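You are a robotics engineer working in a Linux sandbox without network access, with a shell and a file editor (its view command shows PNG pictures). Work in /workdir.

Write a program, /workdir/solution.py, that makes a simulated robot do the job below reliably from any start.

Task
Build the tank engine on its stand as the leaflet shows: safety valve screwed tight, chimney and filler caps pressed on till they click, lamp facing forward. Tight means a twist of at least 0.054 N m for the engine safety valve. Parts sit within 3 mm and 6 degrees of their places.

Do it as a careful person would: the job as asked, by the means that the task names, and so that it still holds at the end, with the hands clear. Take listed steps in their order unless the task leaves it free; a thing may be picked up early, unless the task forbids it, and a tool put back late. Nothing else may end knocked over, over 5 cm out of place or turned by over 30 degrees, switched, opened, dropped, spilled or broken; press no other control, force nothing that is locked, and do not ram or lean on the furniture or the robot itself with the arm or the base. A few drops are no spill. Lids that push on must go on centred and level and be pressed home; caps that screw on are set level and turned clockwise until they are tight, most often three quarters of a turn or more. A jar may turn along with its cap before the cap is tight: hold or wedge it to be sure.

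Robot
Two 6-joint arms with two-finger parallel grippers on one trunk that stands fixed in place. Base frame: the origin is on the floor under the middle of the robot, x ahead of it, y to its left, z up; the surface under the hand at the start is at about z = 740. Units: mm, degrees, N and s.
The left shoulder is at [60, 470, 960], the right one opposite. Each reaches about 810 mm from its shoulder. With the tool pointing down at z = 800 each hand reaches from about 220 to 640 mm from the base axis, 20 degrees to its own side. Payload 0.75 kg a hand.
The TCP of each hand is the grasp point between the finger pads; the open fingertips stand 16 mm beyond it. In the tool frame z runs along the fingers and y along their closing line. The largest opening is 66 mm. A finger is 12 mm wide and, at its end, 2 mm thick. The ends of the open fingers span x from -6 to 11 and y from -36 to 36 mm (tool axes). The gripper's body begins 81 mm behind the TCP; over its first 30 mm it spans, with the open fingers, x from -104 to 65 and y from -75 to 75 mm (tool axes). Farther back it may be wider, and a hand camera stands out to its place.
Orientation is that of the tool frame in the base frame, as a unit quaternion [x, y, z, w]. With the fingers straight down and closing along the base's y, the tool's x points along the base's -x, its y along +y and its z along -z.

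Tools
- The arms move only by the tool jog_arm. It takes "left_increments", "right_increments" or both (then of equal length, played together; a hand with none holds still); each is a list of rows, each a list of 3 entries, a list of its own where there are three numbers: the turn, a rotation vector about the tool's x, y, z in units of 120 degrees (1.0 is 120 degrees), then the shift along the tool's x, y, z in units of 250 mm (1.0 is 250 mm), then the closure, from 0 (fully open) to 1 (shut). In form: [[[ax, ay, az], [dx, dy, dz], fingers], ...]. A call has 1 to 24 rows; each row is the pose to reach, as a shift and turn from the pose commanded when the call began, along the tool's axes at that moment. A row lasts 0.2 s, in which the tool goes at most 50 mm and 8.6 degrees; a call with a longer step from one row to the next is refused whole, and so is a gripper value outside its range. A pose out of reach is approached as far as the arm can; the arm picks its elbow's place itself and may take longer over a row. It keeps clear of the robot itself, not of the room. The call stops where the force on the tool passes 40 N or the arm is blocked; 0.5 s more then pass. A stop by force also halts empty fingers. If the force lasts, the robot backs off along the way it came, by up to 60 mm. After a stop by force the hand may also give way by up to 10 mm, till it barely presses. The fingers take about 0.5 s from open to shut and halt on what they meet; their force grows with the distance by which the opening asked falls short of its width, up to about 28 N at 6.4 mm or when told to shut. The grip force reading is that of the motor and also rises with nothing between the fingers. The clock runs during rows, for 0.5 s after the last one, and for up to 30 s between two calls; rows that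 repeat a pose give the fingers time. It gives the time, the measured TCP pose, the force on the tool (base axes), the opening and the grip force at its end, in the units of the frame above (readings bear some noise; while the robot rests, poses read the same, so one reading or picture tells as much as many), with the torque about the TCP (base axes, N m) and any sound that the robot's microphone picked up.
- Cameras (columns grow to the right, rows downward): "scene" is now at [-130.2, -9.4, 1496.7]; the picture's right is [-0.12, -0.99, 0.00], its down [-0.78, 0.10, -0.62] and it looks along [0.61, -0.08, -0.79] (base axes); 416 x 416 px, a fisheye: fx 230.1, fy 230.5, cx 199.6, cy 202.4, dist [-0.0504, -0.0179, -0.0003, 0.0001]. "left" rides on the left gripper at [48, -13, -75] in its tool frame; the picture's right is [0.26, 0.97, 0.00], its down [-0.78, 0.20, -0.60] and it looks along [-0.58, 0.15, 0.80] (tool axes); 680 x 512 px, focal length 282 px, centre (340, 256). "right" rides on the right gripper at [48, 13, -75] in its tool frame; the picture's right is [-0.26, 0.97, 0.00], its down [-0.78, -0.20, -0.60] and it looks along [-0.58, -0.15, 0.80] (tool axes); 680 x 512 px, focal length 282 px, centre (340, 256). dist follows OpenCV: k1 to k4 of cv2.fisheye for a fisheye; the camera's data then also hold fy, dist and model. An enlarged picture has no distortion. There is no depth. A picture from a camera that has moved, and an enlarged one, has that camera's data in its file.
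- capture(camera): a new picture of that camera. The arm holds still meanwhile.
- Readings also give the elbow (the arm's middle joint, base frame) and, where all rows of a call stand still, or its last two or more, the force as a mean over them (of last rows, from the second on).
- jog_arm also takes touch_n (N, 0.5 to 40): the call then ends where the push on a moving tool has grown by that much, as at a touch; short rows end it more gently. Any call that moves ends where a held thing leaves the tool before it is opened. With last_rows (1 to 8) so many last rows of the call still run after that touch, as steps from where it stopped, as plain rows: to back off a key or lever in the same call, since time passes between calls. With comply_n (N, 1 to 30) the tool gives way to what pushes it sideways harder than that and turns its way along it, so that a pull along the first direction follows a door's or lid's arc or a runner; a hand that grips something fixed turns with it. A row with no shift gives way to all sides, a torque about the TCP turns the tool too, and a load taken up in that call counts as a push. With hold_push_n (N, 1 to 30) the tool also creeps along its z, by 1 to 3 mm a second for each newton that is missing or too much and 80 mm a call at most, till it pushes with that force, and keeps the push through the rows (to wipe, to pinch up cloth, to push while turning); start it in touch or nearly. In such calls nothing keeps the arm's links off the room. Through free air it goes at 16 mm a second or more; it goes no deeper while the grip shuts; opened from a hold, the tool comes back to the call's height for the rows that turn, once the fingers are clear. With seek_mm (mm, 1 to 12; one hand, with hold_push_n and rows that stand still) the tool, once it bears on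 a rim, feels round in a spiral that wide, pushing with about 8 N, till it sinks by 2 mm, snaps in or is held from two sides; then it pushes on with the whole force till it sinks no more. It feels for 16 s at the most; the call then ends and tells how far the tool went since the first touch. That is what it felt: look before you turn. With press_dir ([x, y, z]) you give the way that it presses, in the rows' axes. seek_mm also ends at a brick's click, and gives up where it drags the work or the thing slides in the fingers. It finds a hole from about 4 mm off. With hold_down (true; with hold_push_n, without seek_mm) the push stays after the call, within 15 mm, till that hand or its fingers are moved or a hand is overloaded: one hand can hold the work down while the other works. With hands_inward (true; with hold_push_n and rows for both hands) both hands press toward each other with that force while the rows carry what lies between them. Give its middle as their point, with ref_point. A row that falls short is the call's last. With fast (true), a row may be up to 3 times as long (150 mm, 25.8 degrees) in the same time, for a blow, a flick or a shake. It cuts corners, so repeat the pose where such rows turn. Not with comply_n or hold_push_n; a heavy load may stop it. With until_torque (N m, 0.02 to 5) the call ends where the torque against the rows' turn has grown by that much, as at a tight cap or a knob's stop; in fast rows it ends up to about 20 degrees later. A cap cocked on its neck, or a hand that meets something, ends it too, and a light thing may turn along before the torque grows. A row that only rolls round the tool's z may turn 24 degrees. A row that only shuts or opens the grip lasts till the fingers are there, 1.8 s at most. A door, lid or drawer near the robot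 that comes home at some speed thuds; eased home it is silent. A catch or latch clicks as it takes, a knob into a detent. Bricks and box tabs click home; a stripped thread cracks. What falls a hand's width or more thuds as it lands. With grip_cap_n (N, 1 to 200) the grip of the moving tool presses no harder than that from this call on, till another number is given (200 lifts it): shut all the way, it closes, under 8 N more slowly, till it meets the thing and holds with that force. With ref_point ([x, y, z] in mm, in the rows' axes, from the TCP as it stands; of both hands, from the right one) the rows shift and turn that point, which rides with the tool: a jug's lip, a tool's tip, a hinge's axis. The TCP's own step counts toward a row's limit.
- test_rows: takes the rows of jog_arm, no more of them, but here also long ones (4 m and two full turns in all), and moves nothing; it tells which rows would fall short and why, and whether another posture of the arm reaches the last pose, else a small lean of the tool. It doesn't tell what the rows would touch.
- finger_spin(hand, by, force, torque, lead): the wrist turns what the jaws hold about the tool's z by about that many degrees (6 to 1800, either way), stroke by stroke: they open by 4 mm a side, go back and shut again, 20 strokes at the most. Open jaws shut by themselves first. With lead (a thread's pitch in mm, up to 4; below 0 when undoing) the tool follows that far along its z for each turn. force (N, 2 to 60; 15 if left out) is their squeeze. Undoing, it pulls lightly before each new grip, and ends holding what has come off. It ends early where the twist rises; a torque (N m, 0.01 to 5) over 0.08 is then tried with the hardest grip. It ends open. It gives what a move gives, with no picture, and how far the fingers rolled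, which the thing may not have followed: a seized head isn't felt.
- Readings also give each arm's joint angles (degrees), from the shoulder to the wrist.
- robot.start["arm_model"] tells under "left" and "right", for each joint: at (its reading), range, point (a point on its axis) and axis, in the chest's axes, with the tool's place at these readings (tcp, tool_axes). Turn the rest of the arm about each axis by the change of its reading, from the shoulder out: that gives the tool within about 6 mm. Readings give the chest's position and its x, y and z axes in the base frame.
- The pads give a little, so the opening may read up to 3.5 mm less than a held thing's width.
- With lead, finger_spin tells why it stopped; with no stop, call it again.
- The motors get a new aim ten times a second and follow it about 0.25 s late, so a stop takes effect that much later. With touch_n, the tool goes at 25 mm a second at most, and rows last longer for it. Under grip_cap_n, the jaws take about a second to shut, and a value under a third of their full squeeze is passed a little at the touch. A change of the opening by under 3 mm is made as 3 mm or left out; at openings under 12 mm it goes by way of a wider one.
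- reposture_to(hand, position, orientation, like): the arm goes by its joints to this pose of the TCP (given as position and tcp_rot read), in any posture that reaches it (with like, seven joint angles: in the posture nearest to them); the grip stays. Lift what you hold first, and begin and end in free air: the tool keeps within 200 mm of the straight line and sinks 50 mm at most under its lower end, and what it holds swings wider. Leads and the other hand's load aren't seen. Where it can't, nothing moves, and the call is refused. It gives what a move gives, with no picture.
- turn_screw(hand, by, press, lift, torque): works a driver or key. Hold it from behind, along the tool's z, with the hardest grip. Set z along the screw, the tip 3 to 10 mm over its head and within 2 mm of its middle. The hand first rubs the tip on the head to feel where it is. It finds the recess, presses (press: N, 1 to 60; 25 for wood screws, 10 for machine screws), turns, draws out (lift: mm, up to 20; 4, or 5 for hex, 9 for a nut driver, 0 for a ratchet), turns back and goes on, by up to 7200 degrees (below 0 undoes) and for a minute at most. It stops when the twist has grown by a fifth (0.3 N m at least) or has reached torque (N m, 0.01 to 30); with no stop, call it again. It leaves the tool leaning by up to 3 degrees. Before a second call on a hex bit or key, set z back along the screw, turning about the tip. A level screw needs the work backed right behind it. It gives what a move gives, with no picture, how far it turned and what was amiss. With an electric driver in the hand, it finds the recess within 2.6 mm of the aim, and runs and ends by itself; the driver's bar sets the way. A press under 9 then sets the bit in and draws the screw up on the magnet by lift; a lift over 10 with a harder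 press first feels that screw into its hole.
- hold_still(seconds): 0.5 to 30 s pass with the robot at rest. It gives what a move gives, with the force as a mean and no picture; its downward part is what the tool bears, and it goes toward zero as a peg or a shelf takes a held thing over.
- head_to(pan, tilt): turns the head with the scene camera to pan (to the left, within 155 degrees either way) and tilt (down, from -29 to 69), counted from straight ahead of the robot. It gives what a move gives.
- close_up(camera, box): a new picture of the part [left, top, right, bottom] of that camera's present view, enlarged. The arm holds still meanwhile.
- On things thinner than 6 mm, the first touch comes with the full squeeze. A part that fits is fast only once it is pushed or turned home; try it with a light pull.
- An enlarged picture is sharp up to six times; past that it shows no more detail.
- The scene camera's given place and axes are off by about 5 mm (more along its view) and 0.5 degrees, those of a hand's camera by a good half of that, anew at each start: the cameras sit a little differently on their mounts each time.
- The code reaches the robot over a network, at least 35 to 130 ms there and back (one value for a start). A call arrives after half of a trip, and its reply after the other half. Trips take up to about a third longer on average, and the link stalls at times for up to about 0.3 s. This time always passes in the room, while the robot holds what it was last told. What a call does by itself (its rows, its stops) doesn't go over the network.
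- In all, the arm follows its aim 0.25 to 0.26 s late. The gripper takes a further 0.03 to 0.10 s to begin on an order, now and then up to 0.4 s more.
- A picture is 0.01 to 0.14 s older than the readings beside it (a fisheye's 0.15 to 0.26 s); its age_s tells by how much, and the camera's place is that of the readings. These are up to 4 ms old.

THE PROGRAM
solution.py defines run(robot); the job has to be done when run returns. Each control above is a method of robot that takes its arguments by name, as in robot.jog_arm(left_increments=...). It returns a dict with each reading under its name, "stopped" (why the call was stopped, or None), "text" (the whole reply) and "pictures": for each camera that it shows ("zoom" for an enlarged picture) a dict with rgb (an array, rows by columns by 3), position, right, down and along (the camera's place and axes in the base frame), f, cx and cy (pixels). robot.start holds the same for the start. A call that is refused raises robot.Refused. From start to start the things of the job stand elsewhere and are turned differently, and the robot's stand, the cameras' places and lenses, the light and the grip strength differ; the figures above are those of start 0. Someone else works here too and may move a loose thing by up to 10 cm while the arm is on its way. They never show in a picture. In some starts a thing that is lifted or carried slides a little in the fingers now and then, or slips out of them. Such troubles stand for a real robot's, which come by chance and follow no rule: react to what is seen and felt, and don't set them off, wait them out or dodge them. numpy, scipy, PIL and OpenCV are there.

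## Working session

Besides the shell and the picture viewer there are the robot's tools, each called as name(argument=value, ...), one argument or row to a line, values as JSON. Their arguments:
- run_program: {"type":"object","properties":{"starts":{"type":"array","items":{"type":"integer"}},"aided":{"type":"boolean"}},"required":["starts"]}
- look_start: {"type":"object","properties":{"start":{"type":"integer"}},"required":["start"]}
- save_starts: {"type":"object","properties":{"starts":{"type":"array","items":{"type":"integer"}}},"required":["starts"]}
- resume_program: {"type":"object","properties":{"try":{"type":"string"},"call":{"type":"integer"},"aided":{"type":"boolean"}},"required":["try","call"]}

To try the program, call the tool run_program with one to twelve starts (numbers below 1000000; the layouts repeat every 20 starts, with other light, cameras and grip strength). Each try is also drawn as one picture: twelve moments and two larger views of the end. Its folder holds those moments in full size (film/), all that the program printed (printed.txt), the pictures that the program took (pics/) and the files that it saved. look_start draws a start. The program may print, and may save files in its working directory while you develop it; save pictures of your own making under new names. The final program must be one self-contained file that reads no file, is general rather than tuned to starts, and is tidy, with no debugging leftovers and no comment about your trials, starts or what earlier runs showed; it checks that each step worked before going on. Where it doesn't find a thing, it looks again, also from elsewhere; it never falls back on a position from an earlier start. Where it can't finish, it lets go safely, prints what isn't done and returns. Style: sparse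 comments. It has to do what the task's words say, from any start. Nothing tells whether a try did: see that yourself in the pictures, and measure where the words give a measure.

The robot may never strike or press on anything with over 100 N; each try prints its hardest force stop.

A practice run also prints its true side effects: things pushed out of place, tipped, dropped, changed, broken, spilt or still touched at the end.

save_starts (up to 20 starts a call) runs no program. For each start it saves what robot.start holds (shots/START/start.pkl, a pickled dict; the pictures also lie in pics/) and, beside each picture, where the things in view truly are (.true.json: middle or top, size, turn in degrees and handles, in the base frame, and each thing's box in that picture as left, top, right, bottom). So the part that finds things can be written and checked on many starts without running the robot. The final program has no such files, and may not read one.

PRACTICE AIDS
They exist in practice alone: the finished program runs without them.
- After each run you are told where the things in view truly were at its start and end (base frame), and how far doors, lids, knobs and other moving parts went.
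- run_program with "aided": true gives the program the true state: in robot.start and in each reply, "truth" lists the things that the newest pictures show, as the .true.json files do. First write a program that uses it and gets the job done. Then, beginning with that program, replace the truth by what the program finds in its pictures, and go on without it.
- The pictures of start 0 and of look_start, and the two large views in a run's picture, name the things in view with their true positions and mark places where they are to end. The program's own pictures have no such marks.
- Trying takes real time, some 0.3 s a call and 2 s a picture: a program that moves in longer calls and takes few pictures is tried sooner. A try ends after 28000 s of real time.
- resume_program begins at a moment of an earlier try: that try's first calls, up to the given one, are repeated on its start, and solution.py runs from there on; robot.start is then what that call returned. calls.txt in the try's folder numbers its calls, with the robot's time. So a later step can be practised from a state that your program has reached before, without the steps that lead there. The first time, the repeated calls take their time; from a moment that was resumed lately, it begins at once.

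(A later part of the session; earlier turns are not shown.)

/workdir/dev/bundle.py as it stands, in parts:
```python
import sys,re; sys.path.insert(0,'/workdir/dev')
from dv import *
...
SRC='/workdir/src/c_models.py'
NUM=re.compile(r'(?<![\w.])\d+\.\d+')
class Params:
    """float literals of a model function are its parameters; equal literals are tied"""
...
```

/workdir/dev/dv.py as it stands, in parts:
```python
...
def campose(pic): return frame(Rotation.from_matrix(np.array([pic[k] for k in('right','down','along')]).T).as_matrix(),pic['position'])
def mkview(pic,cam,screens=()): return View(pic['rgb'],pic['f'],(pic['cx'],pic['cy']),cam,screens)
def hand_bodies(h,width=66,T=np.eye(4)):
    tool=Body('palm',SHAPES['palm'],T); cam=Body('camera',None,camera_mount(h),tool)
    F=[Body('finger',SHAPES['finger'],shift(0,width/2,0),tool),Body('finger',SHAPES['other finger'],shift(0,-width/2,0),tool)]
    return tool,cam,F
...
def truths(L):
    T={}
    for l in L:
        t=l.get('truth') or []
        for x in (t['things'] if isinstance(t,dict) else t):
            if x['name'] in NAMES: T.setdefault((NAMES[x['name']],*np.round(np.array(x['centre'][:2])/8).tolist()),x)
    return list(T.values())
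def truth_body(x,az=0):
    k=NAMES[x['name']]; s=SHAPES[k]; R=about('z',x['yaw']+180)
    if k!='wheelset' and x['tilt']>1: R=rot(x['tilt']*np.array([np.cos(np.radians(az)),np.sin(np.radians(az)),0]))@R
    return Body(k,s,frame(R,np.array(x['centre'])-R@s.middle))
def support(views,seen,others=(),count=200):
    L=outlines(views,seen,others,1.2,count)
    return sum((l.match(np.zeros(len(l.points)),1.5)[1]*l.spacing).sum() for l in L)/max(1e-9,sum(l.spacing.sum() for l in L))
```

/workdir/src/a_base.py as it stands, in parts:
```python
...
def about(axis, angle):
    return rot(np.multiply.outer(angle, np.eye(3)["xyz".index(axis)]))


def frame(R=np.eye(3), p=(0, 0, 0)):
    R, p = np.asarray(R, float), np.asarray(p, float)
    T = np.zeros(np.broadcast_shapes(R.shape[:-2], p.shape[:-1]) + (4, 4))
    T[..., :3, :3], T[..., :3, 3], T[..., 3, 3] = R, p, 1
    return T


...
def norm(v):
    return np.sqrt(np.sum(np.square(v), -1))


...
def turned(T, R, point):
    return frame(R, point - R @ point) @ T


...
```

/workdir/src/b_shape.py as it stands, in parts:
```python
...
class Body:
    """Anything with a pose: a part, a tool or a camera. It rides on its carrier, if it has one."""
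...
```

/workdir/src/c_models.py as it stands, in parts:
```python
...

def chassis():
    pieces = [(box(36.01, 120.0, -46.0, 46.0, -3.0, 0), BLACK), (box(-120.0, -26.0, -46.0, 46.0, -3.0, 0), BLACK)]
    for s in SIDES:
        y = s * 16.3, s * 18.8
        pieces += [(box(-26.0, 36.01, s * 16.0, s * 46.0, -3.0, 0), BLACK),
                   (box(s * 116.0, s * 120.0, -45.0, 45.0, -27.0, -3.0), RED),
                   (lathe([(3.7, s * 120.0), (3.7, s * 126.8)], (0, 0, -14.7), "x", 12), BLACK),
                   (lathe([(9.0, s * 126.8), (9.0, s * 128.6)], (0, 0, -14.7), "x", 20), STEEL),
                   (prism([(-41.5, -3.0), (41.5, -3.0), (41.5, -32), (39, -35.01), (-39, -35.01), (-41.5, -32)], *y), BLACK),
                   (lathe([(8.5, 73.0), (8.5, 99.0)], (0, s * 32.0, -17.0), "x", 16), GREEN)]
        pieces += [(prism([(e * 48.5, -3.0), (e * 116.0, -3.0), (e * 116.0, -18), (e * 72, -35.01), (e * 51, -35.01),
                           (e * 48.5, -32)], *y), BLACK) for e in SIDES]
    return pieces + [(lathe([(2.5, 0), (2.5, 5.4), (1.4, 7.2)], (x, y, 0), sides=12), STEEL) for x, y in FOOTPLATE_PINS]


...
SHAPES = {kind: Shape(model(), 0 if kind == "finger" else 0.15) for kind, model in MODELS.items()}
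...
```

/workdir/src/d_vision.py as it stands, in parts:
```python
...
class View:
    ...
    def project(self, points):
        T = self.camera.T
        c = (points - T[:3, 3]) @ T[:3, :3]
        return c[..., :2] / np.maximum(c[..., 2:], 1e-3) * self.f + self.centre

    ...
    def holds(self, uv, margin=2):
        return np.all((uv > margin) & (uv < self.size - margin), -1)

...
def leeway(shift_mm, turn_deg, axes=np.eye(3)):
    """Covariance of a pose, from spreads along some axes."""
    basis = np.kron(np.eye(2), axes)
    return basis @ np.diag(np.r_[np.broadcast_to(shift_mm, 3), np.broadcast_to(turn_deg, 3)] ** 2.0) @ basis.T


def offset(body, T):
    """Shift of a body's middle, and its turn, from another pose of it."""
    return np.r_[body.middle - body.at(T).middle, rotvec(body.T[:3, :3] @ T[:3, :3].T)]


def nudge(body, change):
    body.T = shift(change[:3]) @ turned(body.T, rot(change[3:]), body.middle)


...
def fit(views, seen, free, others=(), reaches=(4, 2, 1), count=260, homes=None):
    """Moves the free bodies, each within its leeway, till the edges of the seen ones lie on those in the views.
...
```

View /workdir/v/a.png

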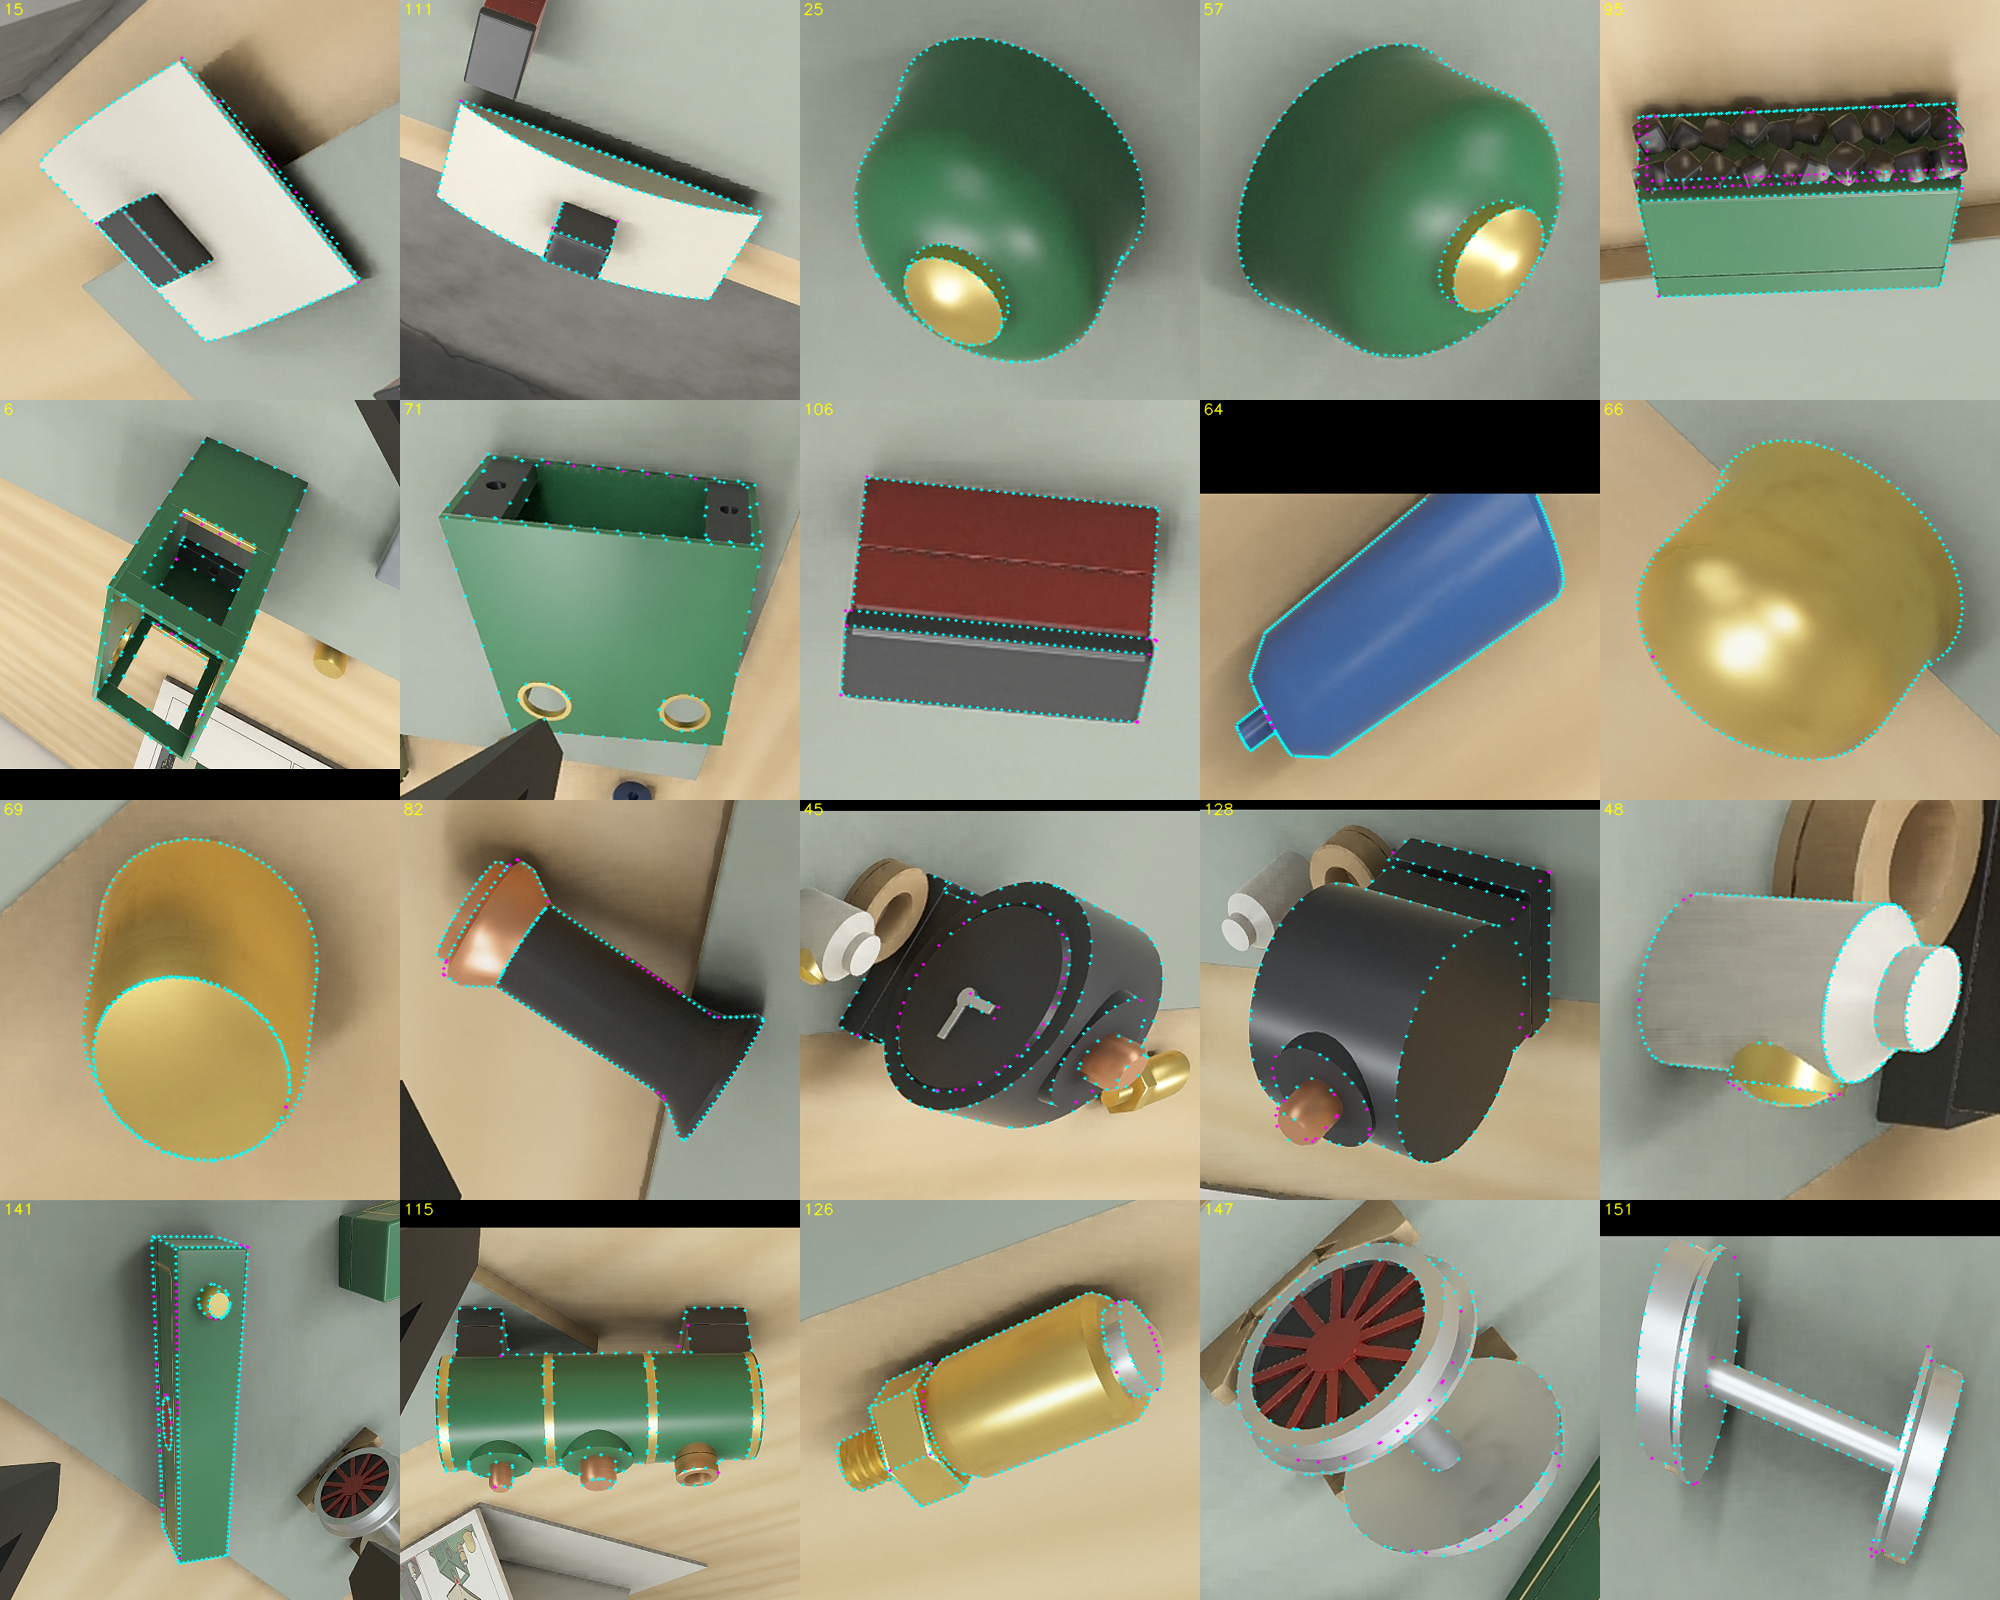

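```bash
cd /workdir && cat > dev/setnum.py <<'E'
import sys,re; sys.path.insert(0,'/workdir/dev')
from bundle import *
def setnum(changes):
    P=Params(); src=P.src
    for k,ch in changes.items():
        new=NUM.sub(lambda m:str(ch.get(m.group(0),m.group(0))),P.block[k])
        if k=='chassis':
            a,b=P.block[k].split('def chassis'); c,d=new.split('def chassis'); src=src.replace(a,c).replace(b,d)
        else: src=src.replace(P.block[k],new)
    open(SRC,'w').write(src)
E
python3 - <<'E'
import sys; sys.path.insert(0,'dev')
from setnum import *
setnum({'wheelset':{'3.0':3.5,'21.5':21.3,'28.3':28.4,'15.8':15.9},
'chassis':{'32.5':33.0,'32.51':32.01,'3.0':2.8,'16.3':16.01,'18.8':19.0,'3.7':3.9,'126.8':127.0,'14.7':15.0,'128.6':128.5,'73.0':72.2,'99.0':99.7,'5.4':5.3,'7.2':7.1},
'toolbox':{'15.01':15.6,'17.5':17.6},'tank':{'8.6':9.7,'5.4':6.0,'28.7':29.0,'3.7':3.85,'34.0':34.4,'2.7':3.1,'35.7':36.0},
'smokebox':{'21.5':22.2,'22.8':23.2,'46.0':45.0,'3.7':3.8,'19.7':19.8,'19.8':19.7},
'boiler':{'36.3':36.01,'52.1':52.01,'56.8':56.9,'3.9':4.0,'2.8':2.9,'6.2':6.5,'5.0':5.4,'65.4':65.5,'1.5':1.6,'54.3':54.5,'16.4':16.5,'19.6':19.5,'54.31':54.51},
'valve':{'2.6':2.9,'5.5':6.8,'3.2':3.5,'4.9':6.0,'8.4':8.66,'4.8':5.0,'21.5':21.0,'6.51':6.7,'23.0':22.2,'5.0':5.5,'25.0':23.8},
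'sand dome':{'10.7':10.95,'9.8':10.4,'9.2':9.65,'15.7':15.6,'18.2':18.1,'20.0':19.7,'22.3':21.7,'23.0':22.6},
'steam dome':{'12.7':13.4,'0.8':0.5,'11.8':12.45,'11.0':11.85,'20.6':21.0,'8.6':9.2,'23.9':24.2,'26.2':26.3},
'bunker':{'9.2':9.25},'gas tank':{'12.8':12.75,'38.2':38.0,'8.2':8.5,'2.7':2.8,'48.7':48.9},
'cab':{'42.0':41.8,'5.0':5.2,'15.0':14.5,'44.8':45.0,'43.2':42.8,'10.3':10.1},'roof':{'6.5':6.2,'1.0':1.3,'25.0':24.8},
'cap':{'11.5':10.4,'6.3':6.5,'12.9':12.2},'chimney':{'11.0':12.0,'1.5':0.7,'7.6':7.75,'7.0':6.6,'37.7':37.8,'10.7':10.8,'43.0':42.6,'45.0':45.5,'8.9':8.95},
'bench':{'380.1':380.0,'9.01':10.0,'7.5':8.8,'90.5':90.0,'78.0':80.0,'111.5':112.0,'28.5':28.7,'34.0':33.8,'7.0':6.8,'20.7':21.01,'24.5':24.0,'18.0':17.8,'22.9':22.8,'28.7':28.9,'11.3':11.1}})
E
cat > dev/reg.py <<'E'
"""registers survey runs against their truth: bench, bodies, cameras -> dev/reg/N.pkl"""
import sys; sys.path.insert(0,'/workdir/dev')
from dv import *
def loadreg(s):
    R=pickle.load(open(f'/workdir/dev/reg/{s}.pkl','rb')); L=pickle.load(open(R['log'],'rb'))
    B=[Body(k,SHAPES[k],T) for k,T in R['B']]; cam=Body('camera',None,R['C'])
    V=[mkview(l['pic'],cam) for l in L if l['tag']=='tile']; H=[]
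    for i,T in R['tools'].items():
        tool,c,F=hand_bodies(L[i]['h'],66,T); H.append((L[i],tool,[mkview(L[j]['pic'],c,F) for j in (i,i+1)]))
    return B,V,H,L
if __name__=='__main__':
  os.makedirs('dev/reg',exist_ok=True); rng=np.random.default_rng(0)
  for s in map(int,sys.argv[1:]):
    log=sorted(glob.glob(f'/workdir/runs/01[012]_start{s}/log.pkl'))[-1]; L=pickle.load(open(log,'rb')); T=truths(L)
    cam=Body('camera',None,campose(L[1]['pic'])); C0=cam.T
    V=[mkview(l['pic'],cam) for l in L if l['tag']=='tile']
    B=[truth_body(x) for x in T if x['tilt']<4 or (x['name']=='wheelset' and abs(x['centre'][2]-770)<1.5)]
    fit(V,B,{cam:leeway(5,.5)},reaches=(16,8,4,2),count=100)
    bench=max((Body('bench',SHAPES['bench'],frame(about('z',90),[x,y,749])) for x in (430,480,530) for y in range(-180,121,50)),key=lambda b:support(V[2:4]+V[8:10],[b]))
    fit(V,[bench]+B,{cam:leeway(5,.5)},reaches=(3,2,1),homes={cam:C0})
    for b in B: fit(V,[b],{b:leeway([1,1,.2],[.2,.2,2])},B+[bench],reaches=(2,1))
    for x in T:
        if any(norm(b.middle-x['centre'])<6 for b in B): continue
        best=[]
        for az in range(0,360,20):
            b=truth_body(x,az)
            if b.kind=='wheelset': b.T=turned(b.T,rot(b.T[:3,0]*(az-170)/8),b.middle)
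            W=[v for v in V if v.holds(v.project(b.middle),20)]
            fit(W,[b],{b:leeway(2,15)},B+[bench],reaches=(5,3,1.5),count=100); best.append((support(W,[b],B+[bench]),az,b))
        B.append(max(best,key=lambda t:t[0])[2])
    tools={}
    for i,l in enumerate(L):
        if l['tag']!='base': continue
        tool,c,F=hand_bodies(l['h']); tool.T=campose(l['pic'])@inv(c.local); T0=tool.T
        v=mkview(l['pic'],c,F); S=[bench]+[b for b in B if b.shape.radius>25]; best=(0,T0)
        for k in range(12):
            tool.T=T0
            if k: nudge(tool,np.r_[0,0,0,rng.normal(0,2.5,3)])
            fit([v],S,{tool:leeway(8,3)},reaches=(35,16,7,3),count=100,homes={tool:T0})
            q=support([v],S)
            if q>best[0]: best=(q,tool.T)
            if q>.68: break
        tool.T=best[1]; fit([v,mkview(L[i+1]['pic'],c,F)],[bench]+B,{tool:leeway(8,3)},reaches=(2,1),homes={tool:T0})
        if best[0]>.6: tools[i]=tool.T
    print(s,bench.T[:2,3],offset(cam,C0),len(B),len(tools),'%.2f'%support(V,[bench]),flush=True)
    pickle.dump(dict(log=log,B=[(b.kind,b.T) for b in [bench]+B],C=cam.T,tools=tools),open(f'dev/reg/{s}.pkl','wb'))
E
(python3 dev/reg.py 0 1 2 3 4 5 6 7 > /tmp/r1.txt 2>&1 &  python3 dev/reg.py 8 9 10 11 12 13 14 > /tmp/r2.txt 2>&1; wait); cat /tmp/r1.txt /tmp/r2.txt
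```

```text
0 [ 530. -180.] [-7.61 -1.64  8.75  0.18  0.59  0.31] 19 10 0.72
1 [530. -80.] [ 2.73 -3.97 -2.33  0.17  0.26  0.31] 19 10 0.73
2 [530.  20.] [ 9.97  3.06 -1.14  0.38 -0.    0.03] 18 10 0.71
3 [530. -30.] [-0.34  0.88  3.25 -0.78  0.29  0.04] 19 10 0.68
4 [ 480. -130.] [ 7.59 -2.96 -3.69  0.21  0.52  0.18] 17 10 0.74
5 [480.  70.] [ 0.48 -1.71  0.5   0.2  -0.45 -0.14] 18 9 0.75
6 [480.  20.] [-0.37 -0.18  1.67 -0.   -0.2  -0.17] 19 10 0.76
7 [530.  20.] [ 4.26  3.91  1.32 -0.15 -0.2   0.05] 19 10 0.73
8 [480. -30.] [ 1.27 -7.36 -5.63  0.06  0.11  0.01] 18 10 0.72
9 [530. -80.] [-4.85  4.48  9.17 -0.08 -0.27  0.03] 19 10 0.76
10 [480. -30.] [1.33 1.61 5.88 0.01 0.42 0.  ] 19 10 0.74
11 [530.  20.] [-0.88  3.73  1.92  0.78  0.22 -0.32] 17 10 0.76
12 [530.  20.] [-0.47  2.34  5.34 -0.17  0.    0.07] 18 10 0.74
13 [480.  70.] [ 7.41  2.01 -8.34  0.02 -0.33 -0.31] 18 10 0.76
14 [ 530. -180.] [-8.02  0.87  5.41  0.33  0.22 -0.05] 19 9 0.74
```

run_program(
  starts=[15,16,17,18,19],
  aided=true,
)

```text
start 15: the program ran to its end; ended at 54 s after 68 calls; force stops 0; side effects: none; picture: runs/012_start15/film.png
truly, at the start (base frame, mm): wheelset middle [415.0, 364.0, 765.0], turned -3.0 degrees; wheelset middle [305.0, 157.0, 770.0], turned 40.0 degrees; engine chassis middle [350.0, -28.0, 770.0], turned -94.0 degrees; side tank middle [333.0, 357.0, 766.0], turned -53.0 degrees; side tank middle [465.0, 245.0, 767.0], turned -89.0 degrees; smokebox middle [608.0, 214.0, 775.0], turned 7.0 degrees; engine boiler middle [540.0, 270.0, 782.0], turned -94.0 degrees; gas tank middle [727.0, -411.0, 764.0], turned -29.0 degrees; engine cab middle [631.0, -305.0, 786.0], turned 156.0 degrees; coal bunker middle [366.0, -204.0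, 767.0], turned 92.0 degrees; cab roof middle [320.0, -279.0, 761.0], turned -4.0 degrees; steam dome middle [310.0, -402.0, 762.0], turned -142.0 degrees; sand dome middle [376.0, -280.0, 760.0], turned 122.0 degrees; head lamp middle [585.0, 18.0, 761.0], turned 71.0 degrees; footplate toolbox middle [394.0, -398.0, 758.0], turned -36.0 degrees; engine safety valve middle [572.0, 142.0, 757.0], turned 73.0 degrees
truly, at the end (base frame, mm): wheelset middle [415.0, 364.0, 765.0], turned -3.0 degrees; wheelset middle [305.0, 157.0, 770.0], turned 40.0 degrees; engine chassis middle [350.0, -28.0, 770.0], turned -94.0 degrees; side tank middle [333.0, 357.0, 766.0], turned -53.0 degrees; side tank middle [465.0, 245.0, 767.0], turned -89.0 degrees; smokebox middle [608.0, 214.0, 775.0], turned 7.0 degrees; engine boiler middle [540.0, 270.0, 782.0], turned -94.0 degrees; engine cab middle [631.0, -305.0, 786.0], turned 156.0 degrees; coal bunker middle [366.0, -204.0, 767.0], turned 92.0 degrees; cab roof middle [320.0, -279.0, 761.0], turned -4.0 degrees; steam dome middle [310.0, -402.0, 762.0], turned -142.0 degrees; sand dome middle [376.0, -280.0, 760.0], turned 122.0 degrees; head lamp middle [585.0, 18.0, 761.0], turned 71.0 degrees; footplate toolbox middle [394.0, -398.0, 758.0], turned -36.0 degrees; engine safety valve middle [572.0, 142.0, 757.0], turned 73.0 degrees; engine chimney middle [618.0, -137.0, 750.0], turned 59.0 degrees
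wall 1798150610.6700149
wall 1798150689.1739712 53.2

start 16: the program ran to its end; ended at 52 s after 68 calls; force stops 0; side effects: none; picture: runs/012_start16/film.png
truly, at the start (base frame, mm): wheelset middle [325.0, 276.0, 765.0], turned 114.0 degrees; wheelset middle [380.0, 99.0, 770.0], turned 57.0 degrees; engine chassis middle [400.0, -78.0, 770.0], turned -94.0 degrees; side tank middle [471.0, 129.0, 767.0], turned -82.0 degrees; side tank middle [515.0, 195.0, 767.0], turned -89.0 degrees; smokebox middle [666.0, 205.0, 780.0], turned -128.0 degrees; engine boiler middle [542.0, 307.0, 779.0], turned 165.0 degrees; gas tank middle [610.0, -335.0, 773.0], turned -171.0 degrees; engine cab middle [689.0, -143.0, 779.0], turned -6.0 degrees; coal bunker middle [500.0, -286.0, 767.0], turned 153.0 degrees; cab roof middle [410.0, -417.0, 761.0], turned -140.0 degrees; steam dome middle [344.0, -327.0, 762.0], turned -9.0 degrees; sand dome middle [526.0, -346.0, 760.0], turned 178.0 degrees; head lamp middle [771.0, -365.0, 752.0], turned -171.0 degrees; footplate toolbox middle [396.0, -244.0, 758.0], turned 89.0 degrees; engine safety valve middle [622.0, -219.0, 757.0], turned 91.0 degrees
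truly, at the end (base frame, mm): wheelset middle [325.0, 276.0, 765.0], turned 114.0 degrees; wheelset middle [380.0, 99.0, 770.0], turned 57.0 degrees; engine chassis middle [400.0, -78.0, 770.0], turned -94.0 degrees; side tank middle [471.0, 129.0, 767.0], turned -82.0 degrees; side tank middle [515.0, 195.0, 767.0], turned -89.0 degrees; smokebox middle [666.0, 205.0, 780.0], turned -128.0 degrees; engine boiler middle [542.0, 307.0, 779.0], turned 165.0 degrees; engine cab middle [689.0, -143.0, 779.0], turned -6.0 degrees; coal bunker middle [500.0, -286.0, 767.0], turned 153.0 degrees; cab roof middle [410.0, -417.0, 761.0], turned -140.0 degrees; steam dome middle [344.0, -327.0, 762.0], turned -9.0 degrees; sand dome middle [526.0, -346.0, 760.0], turned 178.0 degrees; footplate toolbox middle [396.0, -244.0, 758.0], turned 89.0 degrees; filler cap middle [666.0, 146.0, 746.0], turned -40.0 degrees; filler cap middle [591.0, 133.0, 755.0], turned 169.0 degrees
wall 1798150611.232871
wall 1798150687.374742 51.9

start 17: the program ran to its end; ended at 52 s after 69 calls; force stops 0; side effects: none; picture: runs/012_start17/film.png
truly, at the start (base frame, mm): wheelset middle [359.0, 190.0, 770.0], turned 120.0 degrees; wheelset middle [332.0, 407.0, 761.0], turned 93.0 degrees; engine chassis middle [400.0, -78.0, 770.0], turned -94.0 degrees; side tank middle [505.0, 100.0, 767.0], turned 11.0 degrees; side tank middle [487.0, 257.0, 767.0], turned 146.0 degrees; smokebox middle [720.0, 189.0, 775.0], turned 50.0 degrees; engine boiler middle [607.0, 306.0, 779.0], turned -26.0 degrees; gas tank middle [591.0, -365.0, 773.0], turned 13.0 degrees; engine cab middle [757.0, -358.0, 782.0], turned 94.0 degrees; coal bunker middle [317.0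, -325.0, 764.0], turned -130.0 degrees; cab roof middle [375.0, -416.0, 761.0], turned 0.0 degrees; steam dome middle [366.0, -254.0, 762.0], turned 161.0 degrees; sand dome middle [418.0, -326.0, 760.0], turned -37.0 degrees; head lamp middle [613.0, -440.0, 761.0], turned -130.0 degrees; footplate toolbox middle [456.0, -471.0, 754.0], turned -54.0 degrees; engine safety valve middle [669.0, 84.0, 748.0], turned 97.0 degrees
truly, at the end (base frame, mm): wheelset middle [359.0, 190.0, 770.0], turned 120.0 degrees; wheelset middle [332.0, 407.0, 761.0], turned 93.0 degrees; engine chassis middle [400.0, -78.0, 770.0], turned -94.0 degrees; side tank middle [505.0, 100.0, 767.0], turned 11.0 degrees; side tank middle [487.0, 257.0, 767.0], turned 146.0 degrees; smokebox middle [720.0, 189.0, 775.0], turned 50.0 degrees; engine boiler middle [607.0, 306.0, 779.0], turned -26.0 degrees; engine cab middle [757.0, -358.0, 782.0], turned 94.0 degrees; coal bunker middle [317.0, -325.0, 764.0], turned -130.0 degrees; cab roof middle [375.0, -416.0, 761.0], turned 0.0 degrees; steam dome middle [366.0, -254.0, 762.0], turned 161.0 degrees; sand dome middle [418.0, -326.0, 760.0], turned -37.0 degrees; footplate toolbox middle [456.0, -471.0, 754.0], turned -54.0 degrees; engine safety valve middle [669.0, 84.0, 748.0], turned 97.0 degrees; filler cap middle [651.0, -196.0, 746.0], turned -157.0 degrees; filler cap middle [653.0, -113.0, 748.0], turned 91.0 degrees
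wall 1798150611.1099932
wall 1798150686.915477 51.3

start 18: the program ran to its end; ended at 53 s after 68 calls; force stops 0; side effects: none; picture: runs/012_start18/film.png
truly, at the start (base frame, mm): wheelset middle [293.0, 229.0, 765.0], turned -82.0 degrees; wheelset middle [379.0, 210.0, 770.0], turned -158.0 degrees; engine chassis middle [350.0, -128.0, 770.0], turned -94.0 degrees; side tank middle [437.0, 58.0, 767.0], turned 30.0 degrees; side tank middle [471.0, 202.0, 767.0], turned 120.0 degrees; smokebox middle [683.0, 178.0, 775.0], turned 170.0 degrees; engine boiler middle [584.0, 139.0, 779.0], turned -154.0 degrees; gas tank middle [536.0, -505.0, 773.0], turned -172.0 degrees; engine cab middle [767.0, -420.0, 782.0], turned -16.0 degrees; coal bunker middle [433.0, -326.0, 767.0], turned 57.0 degrees; cab roof middle [429.0, -475.0, 761.0], turned 1.0 degrees; steam dome middle [362.0, -507.0, 762.0], turned 31.0 degrees; sand dome middle [269.0, -225.0, 751.0], turned 63.0 degrees; head lamp middle [603.0, -329.0, 752.0], turned -120.0 degrees; footplate toolbox middle [411.0, -384.0, 758.0], turned -28.0 degrees; engine safety valve middle [618.0, -245.0, 748.0], turned -57.0 degrees
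truly, at the end (base frame, mm): wheelset middle [293.0, 229.0, 765.0], turned -82.0 degrees; wheelset middle [379.0, 210.0, 770.0], turned -158.0 degrees; engine chassis middle [350.0, -128.0, 770.0], turned -94.0 degrees; side tank middle [437.0, 58.0, 767.0], turned 30.0 degrees; side tank middle [471.0, 202.0, 767.0], turned 120.0 degrees; smokebox middle [683.0, 178.0, 775.0], turned 170.0 degrees; engine boiler middle [584.0, 139.0, 779.0], turned -154.0 degrees; gas tank middle [536.0, -505.0, 773.0], turned -172.0 degrees; engine cab middle [767.0, -420.0, 782.0], turned -16.0 degrees; coal bunker middle [433.0, -326.0, 767.0], turned 57.0 degrees; cab roof middle [429.0, -475.0, 761.0], turned 1.0 degrees; steam dome middle [362.0, -507.0, 762.0], turned 31.0 degrees; sand dome middle [269.0, -225.0, 751.0], turned 63.0 degrees; footplate toolbox middle [411.0, -384.0, 758.0], turned -28.0 degrees; filler cap middle [626.0, -73.0, 746.0], turned -64.0 degrees; erecting stand middle [480.0, -130.0, 766.0], turned -90.0 degrees
wall 1798150636.8825846
wall 1798150709.0824077 52.3

start 19: the program ran to its end; ended at 54 s after 68 calls; force stops 0; side effects: none; picture: runs/012_start19/film.png
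truly, at the start (base frame, mm): wheelset middle [320.0, 377.0, 770.0], turned -25.0 degrees; wheelset middle [422.0, 271.0, 770.0], turned -95.0 degrees; engine chassis middle [350.0, 72.0, 770.0], turned -94.0 degrees; side tank middle [462.0, 352.0, 767.0], turned 76.0 degrees; side tank middle [363.0, 465.0, 764.0], turned -153.0 degrees; smokebox middle [630.0, 349.0, 775.0], turned 177.0 degrees; engine boiler middle [591.0, 435.0, 779.0], turned 21.0 degrees; gas tank middle [546.0, -223.0, 773.0], turned -150.0 degrees; engine cab middle [520.0, -373.0, 762.0], turned 83.0 degrees; coal bunker middle [423.0, -130.0, 767.0], turned -94.0 degrees; cab roof middle [307.0, -232.0, 761.0], turned -100.0 degrees; steam dome middle [460.0, -260.0, 762.0], turned 59.0 degrees; sand dome middle [286.0, -137.0, 760.0], turned -140.0 degrees; head lamp middle [489.0, -176.0, 761.0], turned -29.0 degrees; footplate toolbox middle [422.0, -266.0, 758.0], turned -91.0 degrees; engine safety valve middle [608.0, 85.0, 748.0], turned -131.0 degrees
truly, at the end (base frame, mm): wheelset middle [320.0, 377.0, 770.0], turned -25.0 degrees; wheelset middle [422.0, 271.0, 770.0], turned -95.0 degrees; engine chassis middle [350.0, 72.0, 770.0], turned -94.0 degrees; side tank middle [462.0, 352.0, 767.0], turned 76.0 degrees; side tank middle [363.0, 465.0, 764.0], turned -153.0 degrees; smokebox middle [630.0, 349.0, 775.0], turned 177.0 degrees; engine boiler middle [591.0, 435.0, 779.0], turned 21.0 degrees; gas tank middle [546.0, -223.0, 773.0], turned -150.0 degrees; engine cab middle [520.0, -373.0, 762.0], turned 83.0 degrees; coal bunker middle [423.0, -130.0, 767.0], turned -94.0 degrees; cab roof middle [307.0, -232.0, 761.0], turned -100.0 degrees; steam dome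 middle [460.0, -260.0, 762.0], turned 59.0 degrees; sand dome middle [286.0, -137.0, 760.0], turned -140.0 degrees; head lamp middle [489.0, -176.0, 761.0], turned -29.0 degrees; footplate toolbox middle [422.0, -266.0, 758.0], turned -91.0 degrees; engine safety valve middle [608.0, 85.0, 748.0], turned -131.0 degrees
wall 1798150610.8887556
wall 1798150688.695612 53.7
```

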